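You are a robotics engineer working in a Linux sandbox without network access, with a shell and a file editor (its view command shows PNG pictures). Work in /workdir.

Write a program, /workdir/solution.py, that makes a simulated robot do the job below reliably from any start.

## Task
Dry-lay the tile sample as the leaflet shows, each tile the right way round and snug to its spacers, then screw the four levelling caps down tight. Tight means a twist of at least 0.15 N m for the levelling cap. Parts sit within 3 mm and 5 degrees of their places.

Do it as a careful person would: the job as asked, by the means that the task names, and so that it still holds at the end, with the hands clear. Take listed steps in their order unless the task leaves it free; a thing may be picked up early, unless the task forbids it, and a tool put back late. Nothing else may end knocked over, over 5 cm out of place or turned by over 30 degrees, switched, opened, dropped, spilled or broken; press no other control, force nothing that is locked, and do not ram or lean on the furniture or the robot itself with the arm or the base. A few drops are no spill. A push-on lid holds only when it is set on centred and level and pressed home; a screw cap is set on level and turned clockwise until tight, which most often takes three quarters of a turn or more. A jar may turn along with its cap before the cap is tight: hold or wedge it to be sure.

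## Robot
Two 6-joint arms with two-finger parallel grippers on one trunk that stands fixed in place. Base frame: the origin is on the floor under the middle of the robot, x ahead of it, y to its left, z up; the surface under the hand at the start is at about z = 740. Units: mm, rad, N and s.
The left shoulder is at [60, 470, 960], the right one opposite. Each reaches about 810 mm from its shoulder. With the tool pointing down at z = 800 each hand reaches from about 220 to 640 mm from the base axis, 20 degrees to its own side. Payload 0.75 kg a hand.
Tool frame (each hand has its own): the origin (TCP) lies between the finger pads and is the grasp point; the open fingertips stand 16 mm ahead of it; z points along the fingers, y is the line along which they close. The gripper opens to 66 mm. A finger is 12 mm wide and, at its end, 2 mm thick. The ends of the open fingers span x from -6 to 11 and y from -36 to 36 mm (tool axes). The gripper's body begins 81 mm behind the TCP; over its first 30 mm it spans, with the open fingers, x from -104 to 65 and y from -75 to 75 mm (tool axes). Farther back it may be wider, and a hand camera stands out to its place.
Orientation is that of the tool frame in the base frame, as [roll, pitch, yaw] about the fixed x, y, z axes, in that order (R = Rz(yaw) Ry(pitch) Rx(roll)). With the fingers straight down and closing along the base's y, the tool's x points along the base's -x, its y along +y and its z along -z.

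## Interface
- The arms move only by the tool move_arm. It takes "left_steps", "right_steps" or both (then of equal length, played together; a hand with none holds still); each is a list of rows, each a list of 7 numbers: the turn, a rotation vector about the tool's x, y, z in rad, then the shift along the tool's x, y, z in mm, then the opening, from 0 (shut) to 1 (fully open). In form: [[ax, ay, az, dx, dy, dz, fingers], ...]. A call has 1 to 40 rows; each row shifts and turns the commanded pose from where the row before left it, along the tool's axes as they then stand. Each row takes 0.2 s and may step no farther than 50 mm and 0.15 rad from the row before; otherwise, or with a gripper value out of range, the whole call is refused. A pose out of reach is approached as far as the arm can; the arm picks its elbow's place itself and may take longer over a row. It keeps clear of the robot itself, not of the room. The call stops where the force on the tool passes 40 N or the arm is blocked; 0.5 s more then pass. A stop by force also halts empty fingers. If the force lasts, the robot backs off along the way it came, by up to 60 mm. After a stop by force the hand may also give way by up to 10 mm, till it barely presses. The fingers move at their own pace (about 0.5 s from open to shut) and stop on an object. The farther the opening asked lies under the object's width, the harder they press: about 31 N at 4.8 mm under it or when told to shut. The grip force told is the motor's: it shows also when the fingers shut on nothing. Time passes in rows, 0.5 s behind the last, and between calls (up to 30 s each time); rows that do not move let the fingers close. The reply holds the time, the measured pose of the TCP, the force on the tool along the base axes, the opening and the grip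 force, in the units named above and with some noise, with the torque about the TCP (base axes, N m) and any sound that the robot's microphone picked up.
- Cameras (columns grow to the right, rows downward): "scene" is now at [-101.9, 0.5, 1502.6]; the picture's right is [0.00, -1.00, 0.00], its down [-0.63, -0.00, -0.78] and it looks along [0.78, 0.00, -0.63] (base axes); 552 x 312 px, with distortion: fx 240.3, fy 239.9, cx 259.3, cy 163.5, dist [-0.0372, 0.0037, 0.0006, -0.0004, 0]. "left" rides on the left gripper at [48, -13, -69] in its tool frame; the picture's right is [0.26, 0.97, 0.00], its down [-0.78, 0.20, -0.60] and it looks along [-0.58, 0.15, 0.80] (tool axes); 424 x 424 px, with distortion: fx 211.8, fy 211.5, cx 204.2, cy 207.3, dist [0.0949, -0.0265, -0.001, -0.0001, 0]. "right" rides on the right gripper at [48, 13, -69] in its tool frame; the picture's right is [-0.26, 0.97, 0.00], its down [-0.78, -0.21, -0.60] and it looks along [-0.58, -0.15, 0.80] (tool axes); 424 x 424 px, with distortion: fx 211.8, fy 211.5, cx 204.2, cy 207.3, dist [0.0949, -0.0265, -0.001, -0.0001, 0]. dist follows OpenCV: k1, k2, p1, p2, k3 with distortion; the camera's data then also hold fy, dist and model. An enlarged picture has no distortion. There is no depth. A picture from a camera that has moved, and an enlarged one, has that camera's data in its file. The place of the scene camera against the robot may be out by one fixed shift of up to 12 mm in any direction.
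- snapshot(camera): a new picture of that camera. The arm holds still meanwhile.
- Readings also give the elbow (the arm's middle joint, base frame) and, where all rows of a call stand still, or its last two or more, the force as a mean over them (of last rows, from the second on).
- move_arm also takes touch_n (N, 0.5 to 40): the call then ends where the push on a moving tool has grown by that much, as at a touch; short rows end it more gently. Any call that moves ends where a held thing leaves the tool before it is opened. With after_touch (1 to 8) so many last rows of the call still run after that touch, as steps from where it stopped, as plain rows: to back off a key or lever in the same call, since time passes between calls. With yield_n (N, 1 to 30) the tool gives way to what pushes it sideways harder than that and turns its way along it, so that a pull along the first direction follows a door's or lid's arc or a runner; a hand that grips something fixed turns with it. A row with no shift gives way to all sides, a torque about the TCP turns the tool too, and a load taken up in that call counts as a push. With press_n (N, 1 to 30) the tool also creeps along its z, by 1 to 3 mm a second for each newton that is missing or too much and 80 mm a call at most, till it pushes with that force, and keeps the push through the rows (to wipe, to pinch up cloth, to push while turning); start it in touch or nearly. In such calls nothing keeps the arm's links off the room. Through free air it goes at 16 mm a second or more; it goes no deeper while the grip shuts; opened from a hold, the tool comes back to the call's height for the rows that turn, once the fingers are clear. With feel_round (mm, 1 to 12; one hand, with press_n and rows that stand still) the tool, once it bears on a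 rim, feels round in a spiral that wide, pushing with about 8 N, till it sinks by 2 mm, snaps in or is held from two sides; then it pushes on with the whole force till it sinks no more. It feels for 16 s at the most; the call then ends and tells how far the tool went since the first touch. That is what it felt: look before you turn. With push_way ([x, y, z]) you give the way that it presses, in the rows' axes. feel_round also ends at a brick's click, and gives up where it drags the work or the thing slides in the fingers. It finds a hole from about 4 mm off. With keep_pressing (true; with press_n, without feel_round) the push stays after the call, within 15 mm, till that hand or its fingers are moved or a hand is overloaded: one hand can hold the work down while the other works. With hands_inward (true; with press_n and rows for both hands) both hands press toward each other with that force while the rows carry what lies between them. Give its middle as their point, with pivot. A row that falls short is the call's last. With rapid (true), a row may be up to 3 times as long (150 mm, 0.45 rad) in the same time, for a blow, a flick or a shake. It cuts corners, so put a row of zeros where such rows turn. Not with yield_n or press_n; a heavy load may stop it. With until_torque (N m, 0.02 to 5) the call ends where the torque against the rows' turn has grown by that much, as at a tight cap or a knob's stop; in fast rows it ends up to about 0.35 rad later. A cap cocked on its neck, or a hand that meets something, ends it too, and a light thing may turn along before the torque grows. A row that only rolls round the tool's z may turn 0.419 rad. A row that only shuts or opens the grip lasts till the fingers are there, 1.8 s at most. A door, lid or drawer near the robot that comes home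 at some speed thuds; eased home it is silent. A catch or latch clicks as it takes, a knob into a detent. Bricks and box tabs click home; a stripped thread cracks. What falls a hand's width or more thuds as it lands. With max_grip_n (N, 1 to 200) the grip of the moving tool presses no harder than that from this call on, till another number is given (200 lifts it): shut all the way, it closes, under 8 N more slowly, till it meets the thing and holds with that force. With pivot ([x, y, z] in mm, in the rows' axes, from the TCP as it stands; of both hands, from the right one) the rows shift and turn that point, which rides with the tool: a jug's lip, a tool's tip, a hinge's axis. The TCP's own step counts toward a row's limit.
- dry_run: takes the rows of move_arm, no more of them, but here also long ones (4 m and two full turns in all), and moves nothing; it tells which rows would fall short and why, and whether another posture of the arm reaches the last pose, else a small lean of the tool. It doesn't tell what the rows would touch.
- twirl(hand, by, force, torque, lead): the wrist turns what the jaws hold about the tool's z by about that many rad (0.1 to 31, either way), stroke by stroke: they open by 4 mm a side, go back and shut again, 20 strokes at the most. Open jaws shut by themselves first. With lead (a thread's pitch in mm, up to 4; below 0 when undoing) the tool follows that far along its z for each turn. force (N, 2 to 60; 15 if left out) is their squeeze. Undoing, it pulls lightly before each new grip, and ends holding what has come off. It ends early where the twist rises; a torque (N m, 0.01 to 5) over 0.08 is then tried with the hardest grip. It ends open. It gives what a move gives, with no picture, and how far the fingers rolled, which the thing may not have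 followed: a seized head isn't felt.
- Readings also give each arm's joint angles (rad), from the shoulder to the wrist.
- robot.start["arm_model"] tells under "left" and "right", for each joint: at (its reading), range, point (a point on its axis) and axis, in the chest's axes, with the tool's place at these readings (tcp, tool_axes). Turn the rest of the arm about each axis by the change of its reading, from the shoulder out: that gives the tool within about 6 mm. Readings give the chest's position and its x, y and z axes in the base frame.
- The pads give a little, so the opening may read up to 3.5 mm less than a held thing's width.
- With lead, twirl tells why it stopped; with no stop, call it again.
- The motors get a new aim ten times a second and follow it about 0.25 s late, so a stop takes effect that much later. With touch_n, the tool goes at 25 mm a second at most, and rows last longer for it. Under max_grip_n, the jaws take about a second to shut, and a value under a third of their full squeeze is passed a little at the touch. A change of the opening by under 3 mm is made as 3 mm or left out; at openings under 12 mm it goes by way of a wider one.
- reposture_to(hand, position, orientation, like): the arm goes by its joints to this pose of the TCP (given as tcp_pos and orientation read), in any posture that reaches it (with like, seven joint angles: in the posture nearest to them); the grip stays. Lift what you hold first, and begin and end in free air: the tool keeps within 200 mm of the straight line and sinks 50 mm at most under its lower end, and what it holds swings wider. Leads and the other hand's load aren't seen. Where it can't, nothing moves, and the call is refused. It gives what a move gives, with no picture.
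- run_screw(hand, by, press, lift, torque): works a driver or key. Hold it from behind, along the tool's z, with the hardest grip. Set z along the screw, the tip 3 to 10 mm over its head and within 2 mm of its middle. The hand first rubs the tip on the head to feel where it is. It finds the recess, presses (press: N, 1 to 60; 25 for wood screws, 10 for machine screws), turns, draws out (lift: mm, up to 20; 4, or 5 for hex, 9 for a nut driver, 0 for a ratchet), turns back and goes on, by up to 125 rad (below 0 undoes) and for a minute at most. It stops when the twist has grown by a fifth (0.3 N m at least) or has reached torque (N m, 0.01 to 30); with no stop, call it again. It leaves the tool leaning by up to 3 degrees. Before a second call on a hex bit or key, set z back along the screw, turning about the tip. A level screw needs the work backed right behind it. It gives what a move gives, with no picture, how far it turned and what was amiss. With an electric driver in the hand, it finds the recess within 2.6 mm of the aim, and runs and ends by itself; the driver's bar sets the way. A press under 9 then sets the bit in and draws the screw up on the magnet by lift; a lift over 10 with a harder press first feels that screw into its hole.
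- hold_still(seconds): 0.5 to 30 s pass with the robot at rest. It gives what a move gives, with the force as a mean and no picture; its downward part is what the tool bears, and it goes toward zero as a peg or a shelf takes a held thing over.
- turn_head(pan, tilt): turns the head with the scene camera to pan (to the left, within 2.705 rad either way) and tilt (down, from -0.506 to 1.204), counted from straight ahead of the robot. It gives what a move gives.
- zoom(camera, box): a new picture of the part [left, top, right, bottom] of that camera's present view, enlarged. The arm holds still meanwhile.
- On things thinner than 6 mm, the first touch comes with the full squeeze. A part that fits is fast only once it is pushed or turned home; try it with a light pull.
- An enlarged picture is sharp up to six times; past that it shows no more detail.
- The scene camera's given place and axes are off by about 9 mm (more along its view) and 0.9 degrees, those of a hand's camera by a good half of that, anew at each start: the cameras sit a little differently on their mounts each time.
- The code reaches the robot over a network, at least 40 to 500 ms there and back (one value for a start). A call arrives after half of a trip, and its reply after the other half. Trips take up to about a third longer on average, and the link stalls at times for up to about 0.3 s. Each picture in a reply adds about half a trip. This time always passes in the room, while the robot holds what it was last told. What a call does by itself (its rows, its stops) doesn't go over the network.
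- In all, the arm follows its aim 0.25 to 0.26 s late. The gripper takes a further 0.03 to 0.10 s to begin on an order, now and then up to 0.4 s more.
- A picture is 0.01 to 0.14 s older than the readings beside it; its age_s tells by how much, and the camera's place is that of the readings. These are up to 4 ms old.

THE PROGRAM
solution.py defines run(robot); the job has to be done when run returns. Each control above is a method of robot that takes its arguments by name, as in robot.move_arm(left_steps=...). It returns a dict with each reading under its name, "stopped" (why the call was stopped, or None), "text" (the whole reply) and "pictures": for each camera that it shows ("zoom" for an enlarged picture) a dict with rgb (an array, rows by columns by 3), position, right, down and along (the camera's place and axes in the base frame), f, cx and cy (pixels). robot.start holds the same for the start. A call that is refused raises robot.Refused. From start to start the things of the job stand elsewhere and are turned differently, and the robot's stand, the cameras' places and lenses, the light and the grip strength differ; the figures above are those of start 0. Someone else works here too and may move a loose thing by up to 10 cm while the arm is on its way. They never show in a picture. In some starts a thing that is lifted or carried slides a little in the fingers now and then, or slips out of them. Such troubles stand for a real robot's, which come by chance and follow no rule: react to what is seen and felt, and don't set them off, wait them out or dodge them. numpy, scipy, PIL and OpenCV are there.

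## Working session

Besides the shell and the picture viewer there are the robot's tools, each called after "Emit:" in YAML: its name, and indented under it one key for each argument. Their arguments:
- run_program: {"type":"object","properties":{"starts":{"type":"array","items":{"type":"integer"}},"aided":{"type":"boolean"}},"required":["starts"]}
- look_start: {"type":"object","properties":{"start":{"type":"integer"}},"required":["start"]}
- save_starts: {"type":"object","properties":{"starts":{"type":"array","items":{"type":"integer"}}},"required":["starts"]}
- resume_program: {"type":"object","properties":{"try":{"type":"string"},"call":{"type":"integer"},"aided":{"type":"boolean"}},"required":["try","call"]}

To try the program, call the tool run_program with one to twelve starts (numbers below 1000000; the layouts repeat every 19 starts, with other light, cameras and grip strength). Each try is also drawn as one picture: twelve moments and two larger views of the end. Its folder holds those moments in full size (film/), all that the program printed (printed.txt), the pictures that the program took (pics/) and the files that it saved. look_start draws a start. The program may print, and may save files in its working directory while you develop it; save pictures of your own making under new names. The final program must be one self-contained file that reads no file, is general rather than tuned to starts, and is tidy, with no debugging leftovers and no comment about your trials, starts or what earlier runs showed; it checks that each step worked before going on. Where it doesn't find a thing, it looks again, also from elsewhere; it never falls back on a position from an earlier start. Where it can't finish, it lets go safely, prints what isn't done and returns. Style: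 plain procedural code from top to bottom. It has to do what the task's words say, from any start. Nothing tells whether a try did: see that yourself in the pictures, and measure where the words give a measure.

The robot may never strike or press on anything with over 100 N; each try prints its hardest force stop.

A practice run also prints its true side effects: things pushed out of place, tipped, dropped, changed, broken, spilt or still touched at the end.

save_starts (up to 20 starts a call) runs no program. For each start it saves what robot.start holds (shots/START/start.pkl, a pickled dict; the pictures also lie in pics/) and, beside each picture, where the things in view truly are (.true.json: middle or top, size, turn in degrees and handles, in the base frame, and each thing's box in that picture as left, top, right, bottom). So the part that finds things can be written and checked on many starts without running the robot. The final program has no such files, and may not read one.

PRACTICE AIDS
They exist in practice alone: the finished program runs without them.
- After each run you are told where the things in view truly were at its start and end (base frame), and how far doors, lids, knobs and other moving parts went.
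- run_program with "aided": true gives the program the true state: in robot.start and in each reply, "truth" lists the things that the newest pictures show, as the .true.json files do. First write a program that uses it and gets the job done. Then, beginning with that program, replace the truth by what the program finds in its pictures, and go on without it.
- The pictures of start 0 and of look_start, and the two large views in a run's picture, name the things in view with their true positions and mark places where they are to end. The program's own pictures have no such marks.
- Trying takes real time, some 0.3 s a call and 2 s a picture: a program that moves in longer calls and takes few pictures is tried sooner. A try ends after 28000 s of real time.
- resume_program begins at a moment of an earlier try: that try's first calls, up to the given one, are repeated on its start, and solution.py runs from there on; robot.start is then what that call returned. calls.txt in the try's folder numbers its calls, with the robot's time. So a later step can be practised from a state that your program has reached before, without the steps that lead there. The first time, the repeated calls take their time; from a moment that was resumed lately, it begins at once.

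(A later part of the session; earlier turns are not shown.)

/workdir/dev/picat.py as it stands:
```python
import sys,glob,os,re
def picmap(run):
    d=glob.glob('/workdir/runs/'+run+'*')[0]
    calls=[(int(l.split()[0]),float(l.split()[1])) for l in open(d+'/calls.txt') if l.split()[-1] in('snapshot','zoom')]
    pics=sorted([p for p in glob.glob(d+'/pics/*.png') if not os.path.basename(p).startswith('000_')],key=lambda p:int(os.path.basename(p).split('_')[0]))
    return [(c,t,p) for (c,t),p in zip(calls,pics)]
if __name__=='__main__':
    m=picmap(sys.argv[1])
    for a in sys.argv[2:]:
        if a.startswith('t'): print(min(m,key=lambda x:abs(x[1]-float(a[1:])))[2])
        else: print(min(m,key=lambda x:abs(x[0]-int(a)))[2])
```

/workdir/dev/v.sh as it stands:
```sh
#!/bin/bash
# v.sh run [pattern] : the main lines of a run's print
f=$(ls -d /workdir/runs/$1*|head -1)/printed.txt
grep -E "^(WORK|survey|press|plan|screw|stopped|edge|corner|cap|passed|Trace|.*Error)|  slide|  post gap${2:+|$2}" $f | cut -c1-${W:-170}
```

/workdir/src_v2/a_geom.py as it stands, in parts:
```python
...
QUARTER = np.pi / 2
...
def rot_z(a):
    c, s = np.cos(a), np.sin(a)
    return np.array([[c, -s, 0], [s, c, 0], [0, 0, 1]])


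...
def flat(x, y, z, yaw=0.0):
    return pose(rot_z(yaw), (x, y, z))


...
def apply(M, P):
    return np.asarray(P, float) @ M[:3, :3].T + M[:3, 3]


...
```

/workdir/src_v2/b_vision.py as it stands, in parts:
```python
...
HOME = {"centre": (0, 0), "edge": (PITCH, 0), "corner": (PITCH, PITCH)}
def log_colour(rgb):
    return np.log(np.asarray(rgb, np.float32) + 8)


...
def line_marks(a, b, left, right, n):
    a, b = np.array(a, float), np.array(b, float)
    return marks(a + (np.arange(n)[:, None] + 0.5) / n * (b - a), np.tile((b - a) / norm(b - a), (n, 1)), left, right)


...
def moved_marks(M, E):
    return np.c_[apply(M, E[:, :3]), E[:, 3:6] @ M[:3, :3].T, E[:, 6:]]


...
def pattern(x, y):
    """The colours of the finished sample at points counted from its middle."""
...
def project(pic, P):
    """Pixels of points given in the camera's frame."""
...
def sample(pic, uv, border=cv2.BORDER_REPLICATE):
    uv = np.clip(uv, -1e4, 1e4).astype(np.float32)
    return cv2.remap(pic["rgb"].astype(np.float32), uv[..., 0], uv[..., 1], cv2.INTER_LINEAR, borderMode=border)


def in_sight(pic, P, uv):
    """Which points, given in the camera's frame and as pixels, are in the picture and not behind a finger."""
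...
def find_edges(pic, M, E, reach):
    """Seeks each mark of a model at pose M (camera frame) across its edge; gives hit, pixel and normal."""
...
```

View /workdir/t.png

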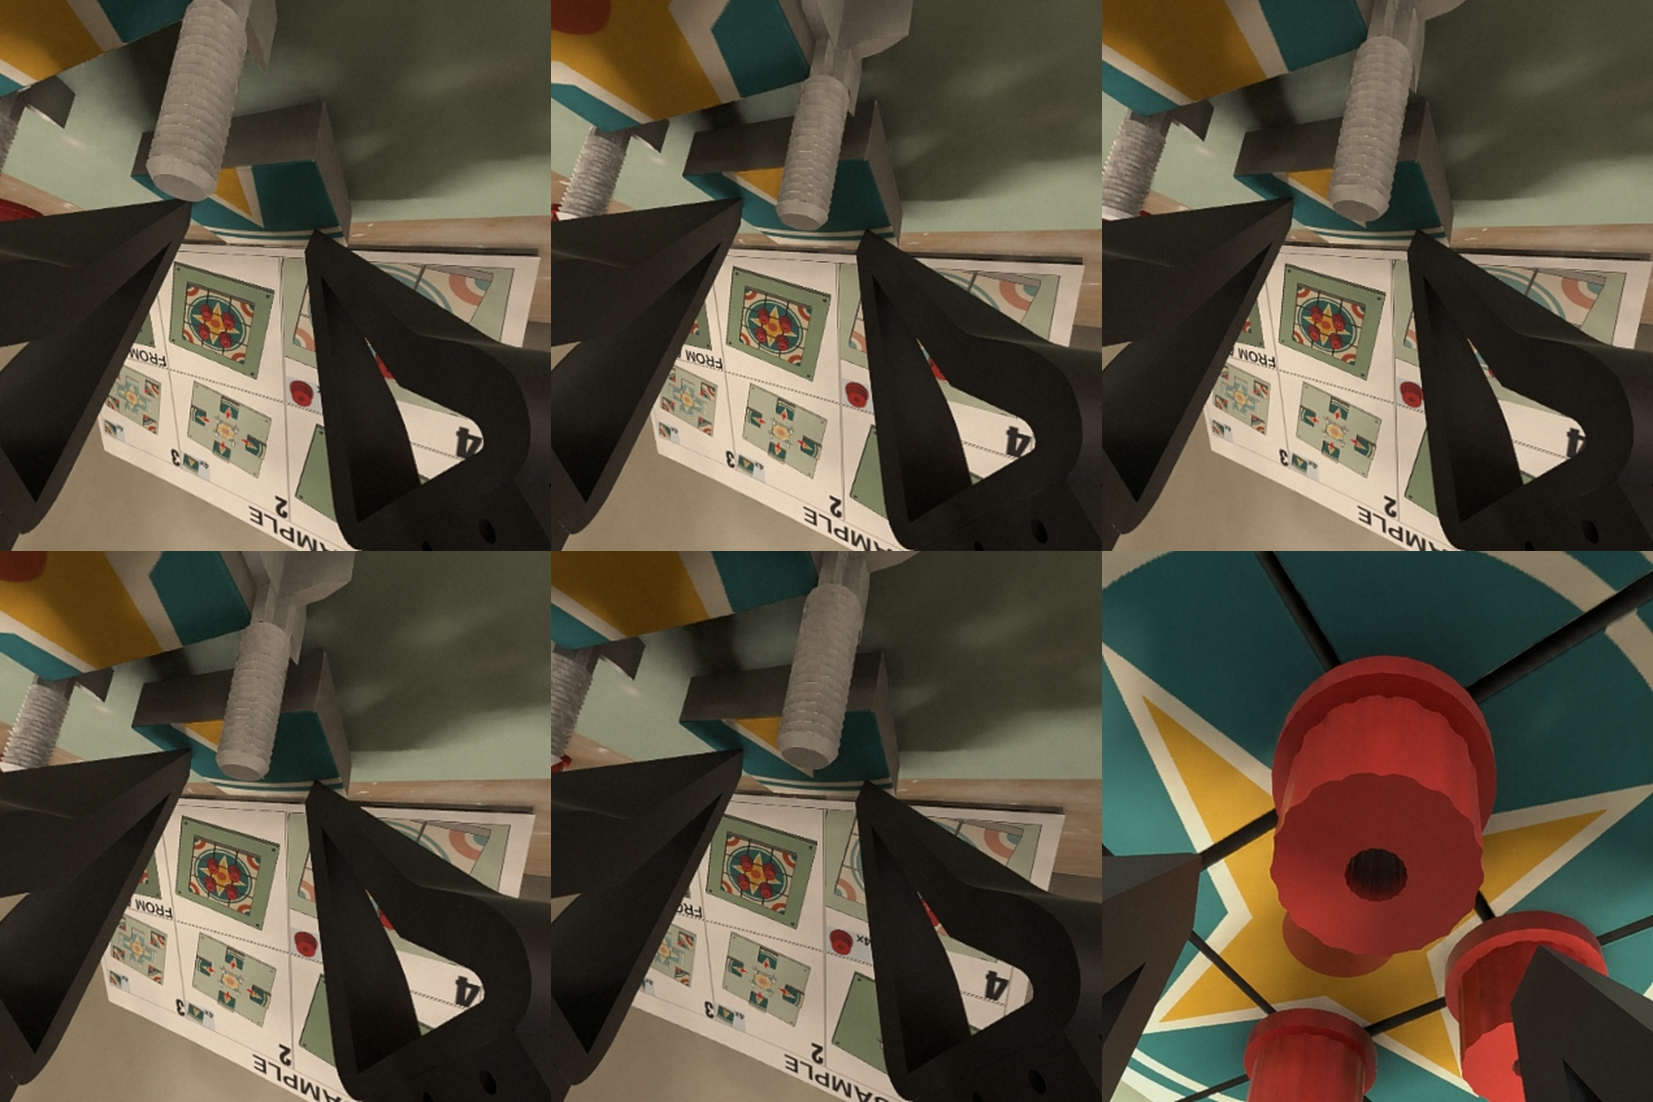

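```bash
cd /workdir; W=150 dev/v.sh 032_start0 | grep -v "^survey" | head -120
```

```text
WORK ('edge', 0) 1
plan edge 0 cost 45.5 of 43.2 left arrives [422.97 209.34]
press plan left ([(42, -20, 13, -16, 6)], 0) cost 48.0
  slide edge 0 [ 9.61 90.07 -2.62] slip [-0.58  0.27  0.72] rim 8 room 71 t 197 [17.29 90.07 -2.5 ]
  slide edge 0 [16.52 90.18 -2.69] slip [-1.    0.21  0.92] rim 8 room 50 t 204 [17.54 65.2  -2.69]
  slide edge 0 [18.18 64.94 -3.12] slip [-1.22  0.49  1.53] rim 9 room 36 t 227 [18.58 45.   -3.12]
  slide edge 0 [20.62 46.34 -4.09] slip [-0.82  1.01  2.23] rim 9 room 18 t 246 [18.55 21.43 -3.16]
  slide edge 0 [19.39 22.06 -3.83] slip [-0.26  1.37  3.01] rim 10 room 9 t 272 [17.55  8.18 -2.83]
  slide edge 0 [17.51  6.02 -4.74] slip [-0.37  1.68  3.43] rim 10 room 11 t 288 [24.35  4.52 -3.41]
WORK ('edge', 0) 2
press plan left ([(42, 0, 43, -8, 0)], 0) cost 27.4
  slide edge 0 [18.3   4.83 -4.6 ] slip [-1.2   0.53 -0.02] rim 6 room 6 t 318 [29.   3.5 -2.5]
  slide edge 0 [27.37  4.3  -3.03] slip [-1.55  0.77 -0.3 ] rim 7 room 10 t 327 [16.53  3.5  -2.5 ]
  slide edge 0 [17.99  5.99  4.83] slip [-1.25  5.2   6.81] rim 9 room 11 t 334 [23.29  1.42  3.71]
  slide edge 0 [20.37 -1.44 -2.55] slip [-2.08  1.1  -0.19] rim 7 room 10 t 339 [16.29  3.5  -2.5 ]
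  slide edge 0 [18.74  4.21 -9.95] slip [-1.42  2.91 -7.81] rim 8 room 11 t 343 [25.73  3.73 -4.88]
  slide edge 0 [21.01  2.73 -1.07] slip [-4.03  1.3  -2.96] rim 7 room 11 t 347 [15.54  3.5  -2.5 ]
  slide edge 0 [17.75  2.23 -1.63] slip [-3.36  1.23 -2.94] rim 7 room 6 t 351 [ 7.81  1.16 -2.5 ]
  slide edge 0 [ 8.59  1.97 -2.42] slip [-1.17  1.8  -3.35] rim 7 room 3 t 359 [ 7.09 -2.25 -2.5 ]
  slide edge 0 [10.28 -2.53 -2.46] slip [-0.16  1.66 -4.4 ] rim 7 room 1 t 376 [ 6.35 -1.75 -1.48]
WORK ('edge', 0) 3
press plan left ([(42, 0, 50, 0, 0)], 0) cost 19.3
  slide edge 0 [10.39 -2.65 -2.7 ] slip [-0.03  0.13 -0.07] rim 8 room 3 t 408 [-2.5   0.    0.81]
  slide edge 0 [-0.37  0.04 -0.03] slip [ 1.55  0.29 -1.13] rim 8 room 4 t 416 snug
WORK ('edge', 1) 1
plan edge 1 cost 26.4 of 6.5 left arrives [661.42 384.  ]
press plan left ([(30, -12, 50, 0, 0)], 0) cost 4.2
  slide edge 1 [23.5   1.6  -2.49] slip [-0.79  0.66 -0.28] rim 9 room 20 t 478 [16.26  3.5  -2.5 ]
  slide edge 1 [14.55  1.93 -2.51] slip [-0.38  0.75 -0.36] rim 9 room 13 t 484 [ 8.24  0.7  -2.5 ]
  slide edge 1 [ 8.81 -0.11 -2.75] slip [-0.25  0.96 -0.38] rim 9 room 14 t 491 [ 7.31 -2.42 -2.5 ]
  slide edge 1 [ 7.73 -1.91 -3.05] slip [ 0.54  1.64 -0.61] rim 8 room 6 t 493 [-2.5   0.    0.92]
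  slide edge 1 [ 1.41 -2.2  -3.51] slip [ 5.98  3.62 -4.78] rim 4 room 10 t 514 [8.   0.   1.05]
  slide edge 1 [ 7.69 -0.83 -0.12] slip [ 4.79  2.3  -5.22] rim 5 room 1 t 518 [-2.5   0.    0.04]
  slide edge 1 [ 4.68 -0.96 -0.99] slip [12.03  3.99 -4.97] rim -2 room 2 t 536 [ 0.72 -0.43 -0.28]
WORK ('edge', 1) 2
press plan left ([(35, -6, 50, 0, 0)], 0) cost 4.5
  slide edge 1 [ 4.1  -1.22 -1.07] slip [ 0.86 -0.91  0.24] rim 10 room 5 t 565 [-2.5   0.    0.32]
  slide edge 1 [ 0.05 -1.1  -1.  ] slip [ 3.8   0.45 -0.81] rim 6 room 2 t 580 [-2.5  0.   0.3]
  slide edge 1 [-0.23 -0.83 -0.3 ] slip [ 5.09  0.57 -1.67] rim 5 room 1 t 595 [-2.5   0.    0.09]
  slide edge 1 [-0.22 -0.8  -0.38] slip [ 5.67  1.07 -3.21] rim 4 room 0 t 611 snug
WORK ('edge', 3) 1
plan edge 3 cost 9.3 of 8.8 right arrives [ 533.57 -156.1 ]
press plan right ([(35, 6, 50, 0, 0)], 0) cost 3.8
  slide edge 3 [12.58 -8.45  2.16] slip [-0.64  1.09  0.16] rim 10 room 20 t 676 [17.07 -8.45  2.5 ]
  slide edge 3 [18.67 -8.65  2.19] slip [-0.61  0.86  0.52] rim 10 room 19 t 679 [16.11 -3.5   2.5 ]
  slide edge 3 [15.86 -3.88  2.04] slip [-0.94  0.97  0.64] rim 10 room 12 t 684 [ 8.01 -0.95  2.5 ]
  slide edge 3 [ 9.21 -0.9   1.86] slip [-0.88  0.35  0.65] rim 10 room 12 t 690 [7.71 1.96 2.5 ]
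  slide edge 3 [7.68 1.93 2.63] slip [-0.11  0.04  1.51] rim 10 room 4 t 693 [-2.5   0.   -0.79]
  slide edge 3 [1.23 1.57 2.91] slip [ 5.06 -1.3   6.28] rim 4 room 8 t 712 [ 8.    0.   -0.87]
  slide edge 3 [ 8.05  0.22 -0.51] slip [ 5.05 -1.27  6.87] rim 4 room 1 t 716 [ 1.05  0.07 -0.07]
  slide edge 3 [ 4.49  0.3  -0.57] slip [ 7.96 -1.8   7.81] rim 1 room -0 t 727 [ 0.5   0.13 -0.15]
WORK ('edge', 3) 2
press plan right ([(30, 6, 50, 0, 0)], 0) cost 3.6
  slide edge 3 [ 4.12  0.15 -0.6 ] slip [0.41 0.41 0.38] rim 9 room 4 t 757 [-2.5   0.    0.18]
  slide edge 3 [-0.32  0.56 -0.15] slip [ 2.81 -0.25  0.39] rim 9 room 2 t 770 snug
WORK ('edge', 2) 1
plan edge 2 cost 12.3 of 5.9 right arrives [ 395.03 -314.2 ]
press plan left ([(30, 6, 50, 0, 0)], 0) cost 3.3
  slide edge 2 [23.85  1.66 -3.04] slip [ 1.07 -0.93 -0.3 ] rim 9 room 19 t 850 [16.54  3.5  -2.5 ]
  slide edge 2 [17.1   3.39 -3.  ] slip [ 0.81 -1.13 -0.58] rim 8 room 11 t 858 [ 8.48  0.44 -2.5 ]
  slide edge 2 [ 8.8   2.04 -3.02] slip [ 1.42 -0.98 -0.79] rim 8 room 8 t 874 [ 7.3  -2.57 -2.5 ]
  slide edge 2 [ 7.86 -1.95 -3.21] slip [ 1.86  0.28 -0.99] rim 9 room 3 t 878 [-2.5   0.    0.96]
  slide edge 2 [-0.51  0.24 -0.63] slip [ 2.91  0.4  -2.53] rim 8 room 3 t 887 snug
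WORK ('corner', 0) 1
plan corner 0 cost 27.1 of 24.1 left arrives [390.06 301.32]
press plan left ([(39, -6, 43, 0, 0)], 0) cost 6.9
  slide corner 0 [ 6.04 31.29  0.12] slip [-1.12  0.99  0.03] rim 11 room 26 t 954 [ 6.05 17.29  0.05]
  slide corner 0 [ 6.78 15.94 -0.15] slip [-0.51  1.06 -0.45] rim 11 room 13 t 968 [ 1.1   3.14 -0.05]
  slide corner 0 [ 0.1   1.6  -1.12] slip [-0.73  1.25 -0.94] rim 10 room 7 t 982 [-0.76 -3.1   0.  ]
  slide corner 0 [ 0.3  -0.45 -1.32] slip [-1.62  3.72 -2.79] rim 8 room 5 t 998 [-3.06 -1.47  0.  ]
  slide corner 0 [-0.34 -0.32 -1.03] slip [ 1.54  4.45 -3.66] rim 6 room 2 t 1001 snug
WORK ('corner', 3) 1
plan corner 3 cost 38.4 of 30.9 right arrives [ 475.52 -316.64]
press plan right ([(42, 6, 43, 0, 0)], 0) cost 10.7
  slide corner 3 [31.92  7.23  0.57] slip [0.57 1.03 0.32] rim 12 room 26 t 1081 [17.93  6.72  0.26]
  slide corner 3 [15.87  7.12  0.53] slip [0.44 0.79 0.99] rim 12 room 11 t 1097 [3.18 1.2  0.17]
  slide corner 3 [ 0.58 -1.13 -0.35] slip [2.38 2.23 0.98] rim 10 room 4 t 1122 [-3.09 -1.94  0.  ]
  slide corner 3 [-0.31 -0.04  1.32] slip [5.74 1.09 3.23] rim 6 room 0 t 1136 [-2.68 -2.41  0.  ]
WORK ('corner', 3) 2
press plan right ([(42, 0, 43, 0, 0)], 0) cost 10.1
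  slide corner 3 [-0.43  0.24  1.61] slip [0.32 1.04 0.36] rim 11 room 15 t 1166 [6.57 7.24 0.  ]
  slide corner 3 [12.32 12.74 -0.71] slip [-0.23  0.8   0.96] rim 11 room 11 t 1184 [ 2.58  2.68 -0.24]
  slide corner 3 [ 0.39  0.26 -0.54] slip [-0.51  1.31  1.4 ] rim 10 room 5 t 1199 snug
WORK ('corner', 1) 1
plan corner 1 cost 10.0 of 9.6 left arrives [521.41 251.24]
press plan left ([(23, 0, 50, 0, 0)], 0) cost 1.3
  slide corner 1 [ 4.03 10.96 -0.3 ] slip [-0.37  0.88  0.04] rim 10 room 35 t 1258 [-1.11 -2.06 -0.02]
  slide corner 1 [-0.32 -0.44 -0.25] slip [-0.18  1.8  -0.25] rim 9 room 33 t 1270 snug
WORK ('corner', 2) 1
plan corner 2 cost 9.7 of 9.7 right arrives [ 408.58 -207.45]
press plan right ([(23, 0, 50, 0, 0)], 0) cost 1.3
  slide corner 2 [14.01  4.47  0.39] slip [-0.28  0.09  0.48] rim 10 room 38 t 1332 [ 0.77 -0.07  0.09]
  slide corner 2 [ 1.93 -0.63 -0.48] slip [-0.56 -0.15  0.43] rim 10 room 36 t 1342 [-3.1 -1.3  0. ]
  slide corner 2 [-0.03 -0.63 -0.79] slip [2.71 1.73 0.46] rim 7 room 32 t 1350 snug
WORK ('cap', 0) 1
plan cap 0 cost 19.8 of 19.5 left arrives [613.78 199.43]
  post gap 22.3 [ 2.35 -0.03]
  post gap 22.2 [0.84 1.48]
  post gap 10.9 [-1.29  0.72]
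  post gap 9.5 [-1.26  0.55]
screw 0 left gap 9.0 stroke 90 lean 35
WORK ('cap', 3) 1
plan cap 3 cost 28.2 of 26.6 right arrives [ 645.22 -244.01]
  post gap 21.5 [0.9  0.33]
  post gap 16.2 [-0.01  0.42]
  post gap 9.6 [-0.3   0.39]
screw 3 right gap 9.0 stroke 70 lean 40
WORK ('cap', 1) 1
plan cap 1 cost 28.8 of 13.9 right arrives [ 545.57 -295.57]
  post gap 17.9 [0.55 0.2 ]
  post gap 12.2 [ 0.17 -0.03]
  post gap 23.7 [2.66 0.1 ]
  post gap 21.2 [1.09 0.38]
  post gap 13.8 [-0.02  0.36]
  post gap 9.7 [ 0.91 -0.02]
screw 1 left gap 9.0 stroke 90 lean 15
cap 1: the cap does not sit on its post
WORK ('cap', 1) 2
screw 1 left gap 9.0 stroke 90 lean 15
WORK ('cap', 2) 1
```

```bash
cd /workdir; cat dev/common.py; cat dev/vis.py | head -60; cat dev/lg.py; cat dev/callat.sh
```

```text
GRIP = np.array([4.4, 0, 9.0])
LOW_TIP = np.array([9.4, 0, 15.0])
def tile_grip(M, k, lean, along=0.0, height=3.5):
    heading = yaw_of(M) + k * QUARTER
    G = tool_at(M[:3, 3] + along * rot_z(heading)[:, 0], leaning(heading, lean), GRIP)
    G[2, 3] += M[2, 3] - TILE_THICK + height - apply(G, [(9.4, 0, 15), (-0.6, 0, 15)])[:, 2].min()
    return G
def see(job, arm, part, doubt=4.0, tag=""):
    pic, camera = hand_picture(arm)
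    M, share, cov = fit_part(pic, camera, part["kind"], part["pose"], (doubt, doubt, 3, 0.02, 0.02, 0.08), doubt + 2)
    print("see", tag, part["kind"], M[:3, 3], "yaw", round(yaw_of(M) / DEG, 2), "tilt", round(tilt_of(M) / DEG, 2), "share", round(share, 2), "sd", np.sqrt(np.diag(cov)) * [1, 1, 1, 57, 57, 57])
    if tag.startswith("b"):
        B, s, cov = fit_part(pic, camera, "centre", job["board"], (2, 2, 2, 0.01, 0.01, 0.01), 4)
        print("   board", difference(job["board"], B) * [1, 1, 1, 57, 57, 57], round(s, 2), "rel", (inv(B) @ M)[:3, 3], round(yaw_of(inv(B) @ M) / DEG, 2))
    return M
def plane_stiffness(arm):
    J = jacobian(arm["hand"], joints_for(arm["hand"], arm["read"]), LOW_TIP)[:3]
    return inv(J / STIFFNESS @ J.T)[:2, :2]
def exert(arm, M, force, still=1):
    """Commands a true pose in which the fingertips exert a force."""
    q = joints_to_read(arm, M)
    J = jacobian(arm["hand"], q, LOW_TIP)[:3]
    return send(arm, [forward(arm["hand"], q + lead(arm, q, arm["way"]) + J.T @ force / STIFFNESS)], still)
def drag(arm, st, goal, step=2.0, ref=None):
    grip, N = st["grip"], st["N"]
    now = true_pose(arm) @ inv(grip)
    origin = st.get("origin", now[:2, 3]).copy(); length = norm(goal[:2, 3] - origin); u = (goal[:2, 3] - origin) / length
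    n = np.array([-u[1], u[0]])
    f = 0.40 * (N + 1.2)
    K = plane_stiffness(arm)
    stuck = 0; ahead = 0
    for i in range(int(length / step * 2) + 8):
        done = (now[:2, 3] - origin) @ u
        if done > length - 0.8 or stuck > 5: break
        ahead = min(max(ahead, done) + step, done + 4, length)
        xy = origin + u * ahead
        d = u + n * np.clip((xy - now[:2, 3]) @ n / 6, -0.6, 0.6); d /= norm(d)
        st["twist"] = np.clip(st["twist"] + 0.6 * wrap(yaw_of(goal) - yaw_of(now)), -3 * DEG, 3 * DEG)
        target = flat(*xy, st["z"], yaw_of(goal) + st["twist"]) @ grip
        dq = joints_to_read(arm, shift(*(2 * u), 0) @ target) - joints_to_read(arm, target)
        arm["way"] = np.where(abs(dq) > 0.04 * DEG, np.sign(dq), arm["way"])
        exert(arm, target, np.r_[f * d + st["pull"], -N])
        before, now = now, true_pose(arm) @ inv(grip)
        st["pull"] += 0.6 * K @ (xy - now[:2, 3])
        st["pull"] *= min(1, 9 / norm(st["pull"]))
        stuck = stuck + 1 if norm(now[:2, 3] - before[:2, 3]) < 0.3 else 0
        rel = inv(ref) @ now; B = rot_z(bearing(arm["hand"], now[:3, 3])).T
        print("  at", rel[:3, 3], round(yaw_of(rel) / DEG, 2), "pull", B[:2, :2] @ st["pull"], "F", B @ arm["reply"][arm["hand"] + "_force"])
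CAP_GRIP = np.array([4.4, 0, 8.5])
def cap_grip(top, heading, lean):
    G = tool_at(top, leaning(heading, lean), CAP_GRIP)
    G[2, 3] += top[2] - CAP_HEIGHT + 9.5 - apply(G, [(9.4, 0, 15), (-0.6, 0, 15)])[:, 2].min()
    return G
def see_cap(arm, M, doubt=3.0, tag="", tilt=0.01):
    pic, camera = hand_picture(arm, M[:3, 3] - (0, 0, 14), 45)
    M, share, cov = fit_part(pic, camera, "cap", M, (doubt, doubt, doubt, tilt, tilt, 0), doubt + 1)
    print("cap", tag, M[:3, 3], "axis", M[:2, 2] / DEG, "share", round(share, 2), "sd", np.sqrt(np.diag(cov)) * [1, 1, 1, 57, 57, 57])
    for t in arm["reply"].get("truth", []) or []:
        pass
    return M
def cap_truth(arm):
    T = arm["reply"].get("truth") or []
    T = T["things"] if isinstance(T, dict) else T
    c = [t for t in T if "cap" in t["name"] and t["centre"][2] > 770]
    return [(t["centre"], t["yaw"], t.get("tilt")) for t in c]
def sounds(arm):
    return [l for l in arm["reply"]["text"].split("\n") if not l.split(":")[0] in arm["reply"] and not l.startswith(("left joints", "right joints", "truth"))][:3]
from dev.kin import *
import cv2
from scipy.ndimage import map_coordinates, gaussian_filter1d
from scipy.optimize import least_squares
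COL={'teal':(66,110,102),'cream':(215,190,155),'yellow':(215,155,52),'red':(166,79,54),'board':(150,158,130),'screw':(48,46,42),'wood':(140,108,78),'side':(70,76,58)}
LOG={k:np.log(np.array(v)+8.) for k,v in COL.items()}
def T(R=np.eye(3),p=(0,0,0)):
    M=np.eye(4);M[:3,:3]=R;M[:3,3]=p;return M
def dT(v): return T(Rv(v[3:6]),v[:3])
inv=np.linalg.inv
def tf(M,P): return P@M[:3,:3].T+M[:3,3]
def campose(p):
    u,s,v=np.linalg.svd(np.c_[p['right'],p['down'],p['along']]);return T(u@v,p['position'])
def project(p,C):
    z=np.maximum(C[...,2],1e-3);x=C[...,0]/z;y=C[...,1]/z
    if 'dist' in p:
        k1,k2,p1,p2,k3=p['dist'];r2=np.minimum(x*x+y*y,3.0);g=1+r2*(k1+r2*(k2+r2*k3))
        x,y=x*g+2*p1*x*y+p2*(r2+2*x*x),y*g+p1*(r2+2*y*y)+2*p2*x*y
    return np.stack([p['cx']+p['f']*x,p['cy']+p.get('fy',p['f'])*y],-1)
def line(a,b,ca,cb,n):
    a,b=np.array(a,float),np.array(b,float);t=(np.arange(n)+.5)[:,None]/n;d=(b-a)/np.linalg.norm(b-a)
    return np.c_[a+t*(b-a),np.tile([-d[1],d[0],0],(n,1)),np.tile(LOG[cb]-LOG[ca],(n,1))]  # cb is on the left
def arc(c,r,a0,a1,cin,cout,n):
    a=np.radians(a0+(a1-a0)*(np.arange(n)+.5)/n);d=np.c_[np.cos(a),np.sin(a),0*a]
    return np.c_[np.array(c)+r*d,d,np.tile(LOG[cout]-LOG[cin],(n,1))]
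def turned(E,k):
    R=Rz(k*np.pi/2);return np.c_[E[:,:3]@R.T,E[:,3:6]@R.T,E[:,6:]]
def mirrored(E): return E*[1,-1,1,1,-1,1,1,1,1]
PAR=dict(P=61.,r1=74.,r2=78.25,r3=83.25,tc=70.25,ty=60.2,kc=18.08,ky=14.15,r0=13.17,cc=29.05,c1=13.2,c2=20.28,c3=34.27,B=130.,S=118.3,sr=3.8,sz=.35)
def models(m):
    P=m['P']
    star=lambda o,a,b,n:np.vstack([line((x0-o,k*(t-x0)/(t-k),0),(x1-o,k*(t-x1)/(t-k),0),ci,co,n) for t,k,ci,co in [(m['tc'],m['kc'],'cream','teal'),(m['ty'],m['ky'],'yellow','cream')] for x0,x1 in [(a(t,k),b(t,k))]])
    s=star(P,lambda t,k:P-27.5,lambda t,k:t-5,12)
    rings=[(m['r1'],'teal','cream'),(m['r2'],'cream','teal'),(m['r3'],'teal','cream')]
    edge=np.vstack([s,mirrored(s)]+[arc((-P,0,0),r,-18.5,18.5,a,b,20) for r,a,b in rings])
    cc=m['cc']
    corner=np.vstack([arc((-P,-P,0),r,27,63,a,b,18) for r,a,b in rings]+[arc((cc,cc,0),r,188,262,a,b,n) for r,a,b,n in [(m['c1'],'teal','cream',10),(m['c2'],'cream','red',14),(m['c3'],'red','cream',22)]])
    s=star(0,lambda t,k:k+1.5,lambda t,k:27.5,6);s=np.vstack([s,mirrored(s)])
    B=m['B']
    q=np.vstack([s,arc((0,0,0),m['r0'],0,90,'red','yellow',8),arc((m['S'],m['S'],-16+m.get('sz',0)),m['sr'],0,360,'screw','board',10),line((-B+4,B,-16),(B-4,B,-16),'board','wood',30)])
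    return edge,corner,np.vstack([turned(q,k) for k in range(4)])
def logimg(p):
    if 'log' not in p: p['log']=np.log(p['rgb'].astype(np.float32)+8)
    return p['log']
def search(p,C,N,D,reach,w=1.5):
    """C points, N in-plane normals (camera frame), D expected log step."""
    uv=project(p,C[:,:3]);n=N
    a=project(p,C+0.1*N)-uv
    return uv,a
def measure(p,M,E,reach,w=1.5):
    C=tf(M,E[:,:3]);N=E[:,3:6]@M[:3,:3].T;Tn=np.cross([0,0,1],E[:,3:6])@M[:3,:3].T
    uv=project(p,C);t=project(p,C+.1*Tn)-uv;a=project(p,C+.1*N)-uv
    t/=np.linalg.norm(t,axis=1,keepdims=True)+1e-12;n=np.c_[-t[:,1],t[:,0]];n*=np.sign((n*a).sum(1))[:,None]
    s=np.arange(-2*(reach+4),2*(reach+4)+1)/2
    H,W=p['rgb'].shape[:2]
    prof=0
    for o in (-1,0,1):
        g=(uv[:,None]+s[None,:,None]*n[:,None]+o*t[:,None]).astype(np.float32)
        prof=prof+cv2.remap(p['rgb'].astype(np.float32),g[...,0],g[...,1],cv2.INTER_LINEAR,borderMode=cv2.BORDER_REPLICATE)/3
    L=np.log(prof+8);k=3
import sys,glob,pickle
exec("".join(open(f).read() for f in sorted(glob.glob('src/[a-h]_*.py'))))
np.set_printoptions(precision=2, suppress=True, linewidth=220)
run,t0,t1=sys.argv[1],float(sys.argv[2]),float(sys.argv[3])
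L=pickle.load(open(glob.glob(f'runs/{run}*/log.pkl')[0],'rb'))
for hand,aim,r in L:
    if t0<=r['clock']<=t1:
        q=joints_for(hand,reading_of(r,hand)); c=joints_for(hand,aim)
        print("%.1f"%r['clock'],hand[0],"q",q/DEG,"lead",(c-q)/DEG,"tip",apply(reading_of(r,hand),LOW_TIP).round(1),"F",r[hand+'_force'],r['stopped'] and 'STOP' or '')
#!/bin/bash
# callat.sh run name : the call number at which a pickle was saved
d=$(ls -d /workdir/runs/$1*|head -1); t=$(grep "saved $2 at" $d/printed.txt | tail -1 | awk '{print $NF}')
grep -A6 " $t s " $d/calls.txt | head -8
```

```bash
cd /workdir; df -h . | tail -1; ls shots | head -30 | tr '\n' ' '; cat > dev/replay.py <<'E'
"""replay.py RUN : replays a run offline and dumps the inputs of measure and board_in"""
import sys,glob,pickle,json,os,numpy as np
from PIL import Image
sys.path.insert(0,'/workdir/dev')
from picat import picmap
run=sys.argv[1]; d=glob.glob('/workdir/runs/'+run+'*')[0]
L=pickle.load(open(d+'/log.pkl','rb')); P=picmap(run)
def load(p):
    j=json.load(open(p[:-4]+'.json')); j['rgb']=np.array(Image.open(p).convert('RGB')); return j
class End(Exception): pass
class R:
    Refused=End
    def __init__(s):
        s.start=pickle.load(open('/workdir/shots/%s/start.pkl'%d.split('start')[-1],'rb')); s.i=0; s.p=0
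        job=pickle.load(open(d+'/cycle0.pkl','rb'))
    def move_arm(s,**k):
        if s.i>=len(L): raise End()
        s.i+=1; return L[s.i-1][2]
    reposture_to=move_arm
    def turn_head(s,**k): pass
    def hold_still(s,**k): pass
    def pic(s,name):
        s.p+=1; s.name=P[s.p-1][2]; p=load(s.name); p['file']=s.name; return {'pictures':{name:p}}
    def snapshot(s,camera): return s.pic(camera)
    def zoom(s,camera,box): return s.pic('zoom')
g={}
exec(open(d+'/solution.py').read(),g)
g['save_job']=lambda *a:None
out=[]; m0=g['measure']; b0=g['board_in']
strip=lambda pic:{k:(np.packbits(v) if k=='hidden' else v) for k,v in pic.items() if k!='rgb'}
def measure(pic,camera,kind,guess,doubt,tilt=0.02):
    M=m0(pic,camera,kind,guess,doubt,tilt); out.append(('measure',strip(pic),camera,kind,guess,doubt,tilt,M,sys._getframe(1).f_code.co_name)); return M
def board_in(job,pic,camera,without=None):
    B=b0(job,pic,camera,without); out.append(('board',strip(pic),camera,{'board':job['board'],'passed':set(job['passed']),'parts':[dict(p) for p in job['parts'] if p is not without]},B)); return B
g['measure']=measure; g['board_in']=board_in
try: g['run'](R())
except (End,IndexError): pass
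pickle.dump(out,open('/workdir/dev/ds_%s.pkl'%run,'wb'))
E
(python3 dev/replay.py 032_start0 > /tmp/rp0.txt 2>&1 &  python3 dev/replay.py 032_start7 > /tmp/rp7.txt 2>&1; wait); grep -E "^  slide" /tmp/rp0.txt | head -5; grep -cE "^  slide" /tmp/rp0.txt runs/032_start0/printed.txt /tmp/rp7.txt runs/032_start7/printed.txt; grep -v '^$' /tmp/rp0.txt | tail -5
```

```text
/dev/vda        252G  2.2G   79G   3% /
0 1 10 11 12 13 14 15 16 17 18 2 3 4 5 6 7 8 9   slide edge 0 [ 9.61 90.07 -2.62] slip [-0.58  0.27  0.72] rim 8 room 71 t 197 [17.29 90.07 -2.5 ]
  slide edge 0 [16.52 90.18 -2.69] slip [-1.    0.21  0.92] rim 8 room 50 t 204 [17.54 65.2  -2.69]
  slide edge 0 [18.18 64.94 -3.12] slip [-1.22  0.49  1.53] rim 9 room 36 t 227 [18.58 45.   -3.12]
  slide edge 0 [20.62 46.34 -4.09] slip [-0.82  1.01  2.23] rim 9 room 18 t 246 [18.55 21.43 -3.16]
  slide edge 0 [19.39 22.06 -3.83] slip [-0.26  1.37  3.01] rim 10 room 9 t 272 [17.55  8.18 -2.83]
/tmp/rp0.txt:60
runs/032_start0/printed.txt:60
/tmp/rp7.txt:40
runs/032_start7/printed.txt:40
  post 3 share 0.73 height 0.54
  cand cap [518.42 -20.79 780.  ] 0.0 0.36
  cand cap [511.5  41.9 780. ] -0.0 0.3
survey EEEEKKKKCCCC min share 0.99 e0(0.1 -0.1 -0.0) e1(-0.3 -0.8 -0.2) e2(-0.3 0.1 -0.3) e3(-0.3 0.6 -0.1) c0(0.8 0.2 -0.6) c1(-0.1 -0.6 -0.3) c2(-0.4 -0.3 -0.1) c3(0.1 1.0 -0.4)
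passed [('cap', 0), ('cap', 1), ('cap', 3), ('corner', 0), ('corner', 1), ('corner', 2), ('corner', 3), ('edge', 0), ('edge', 1), ('edge', 2), ('edge', 3)] {('edge', 0): 3, ('edge', 1): 2, ('edge', 3): 2, ('edge', 2): 1, ('corner', 0): 1, ('corner', 3): 2, ('corner', 1): 1, ('corner', 2): 1, ('cap', 0): 1, ('cap', 3): 1, ('cap', 1): 2, ('cap', 2): 5}
```

```bash
cd /workdir; cp -r src src_v3; cat > dev/dsl.py <<'E'
import sys,glob,pickle,json
from PIL import Image
exec("".join(open(f).read() for f in sorted(glob.glob('/workdir/src/[a-h]_*.py'))))
np.set_printoptions(precision=2, suppress=True, linewidth=220)
NOTES=[]
def note(*a): NOTES.append(a)
TRACE=False
def full(p):
    p=dict(p); p['rgb']=np.array(Image.open(p['file']).convert('RGB')); h,w=p['rgb'].shape[:2]
    p['hidden']=np.unpackbits(p['hidden'])[:h*w].reshape(h,w); return p
def load(runs):
    return [e for r in runs for e in pickle.load(open('/workdir/dev/ds_%s.pkl'%r,'rb'))]
def draw(pic,camera,M,E,hit=None,s=2):
    im=cv2.resize(pic['rgb'],None,fx=s,fy=s,interpolation=cv2.INTER_CUBIC)
    P=apply(inv(camera)@M,E[:,:3]); uv=project(pic,P); vis=in_sight(pic,P,uv)
    for i,(u,v) in enumerate(uv):
        c=(0,255,0) if hit is not None and hit[i] else (255,0,255) if vis[i] else (90,90,255)
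        cv2.circle(im,(int(round((u+.5)*s-.5)),int(round((v+.5)*s-.5))),2,c,-1)
    return im
E
cat > dev/v1.py <<'E'
exec(open('/workdir/dev/dsl.py').read())
D=[e for e in load(['032_start0','032_start7']) if e[0]=='measure' and e[3]!='cap' and e[7] is not None]
# colour of the camera-facing sides and the rim's position
cols=[];offs=[]
for _,p,cam,kind,guess,doubt,tilt,M,who in D[::2]:
    pic=full(p); eye=apply(inv(M),cam[:3,3])
    for k in range(4):
        n=rot_z(k*QUARTER)[:,0]
        if eye@n>45:
            P=apply(inv(cam)@M@flat(0,0,0,k*QUARTER),[(29,y,-4) for y in (-20,-10,0,10,20)]); uv=project(pic,P); ok=in_sight(pic,P,uv)
            if ok.sum()>3:
                cols.append(np.median(sample(pic,uv[None])[0][ok],0))
                E=moved_marks(flat(0,0,0,k*QUARTER),line_marks((29,-26,0),(29,26,0),'cream','screw',14))
                E[:,6:9]=log_colour((50,45,38))-log_colour(pattern(*(E[:,:2]*.95+HOME[kind]).T))
                hit,f,nn=find_edges(pic,inv(cam)@M,E,3)
                uv=project(pic,apply(inv(cam)@M,E[:,:3])); uv2=project(pic,apply(inv(cam)@M,E[:,:3]+n))
                if hit.sum()>3: offs.append((np.median((((f-uv)*nn).sum(1)/((uv2-uv)*nn).sum(1))[hit]),hit.sum(),np.degrees(np.arctan2(eye[2],eye@n-29))))
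cols=np.array(cols); print(np.percentile(cols,[5,25,50,75,95],axis=0)); offs=np.array(offs); print(len(cols),len(offs),np.percentile(offs,[5,25,50,75,95],axis=0))
E
python3 dev/v1.py
```

```text
[[37.49 37.91 28.49]
 [61.78 53.91 42.35]
 [70.54 63.2  50.93]
 [78.56 71.67 58.15]
 [92.11 82.69 68.1 ]]
94 71 [[-0.13  4.   38.98]
 [ 0.08  6.   50.24]
 [ 0.32  8.   58.48]
 [ 0.44 12.   68.81]
 [ 0.71 14.   76.48]]
```

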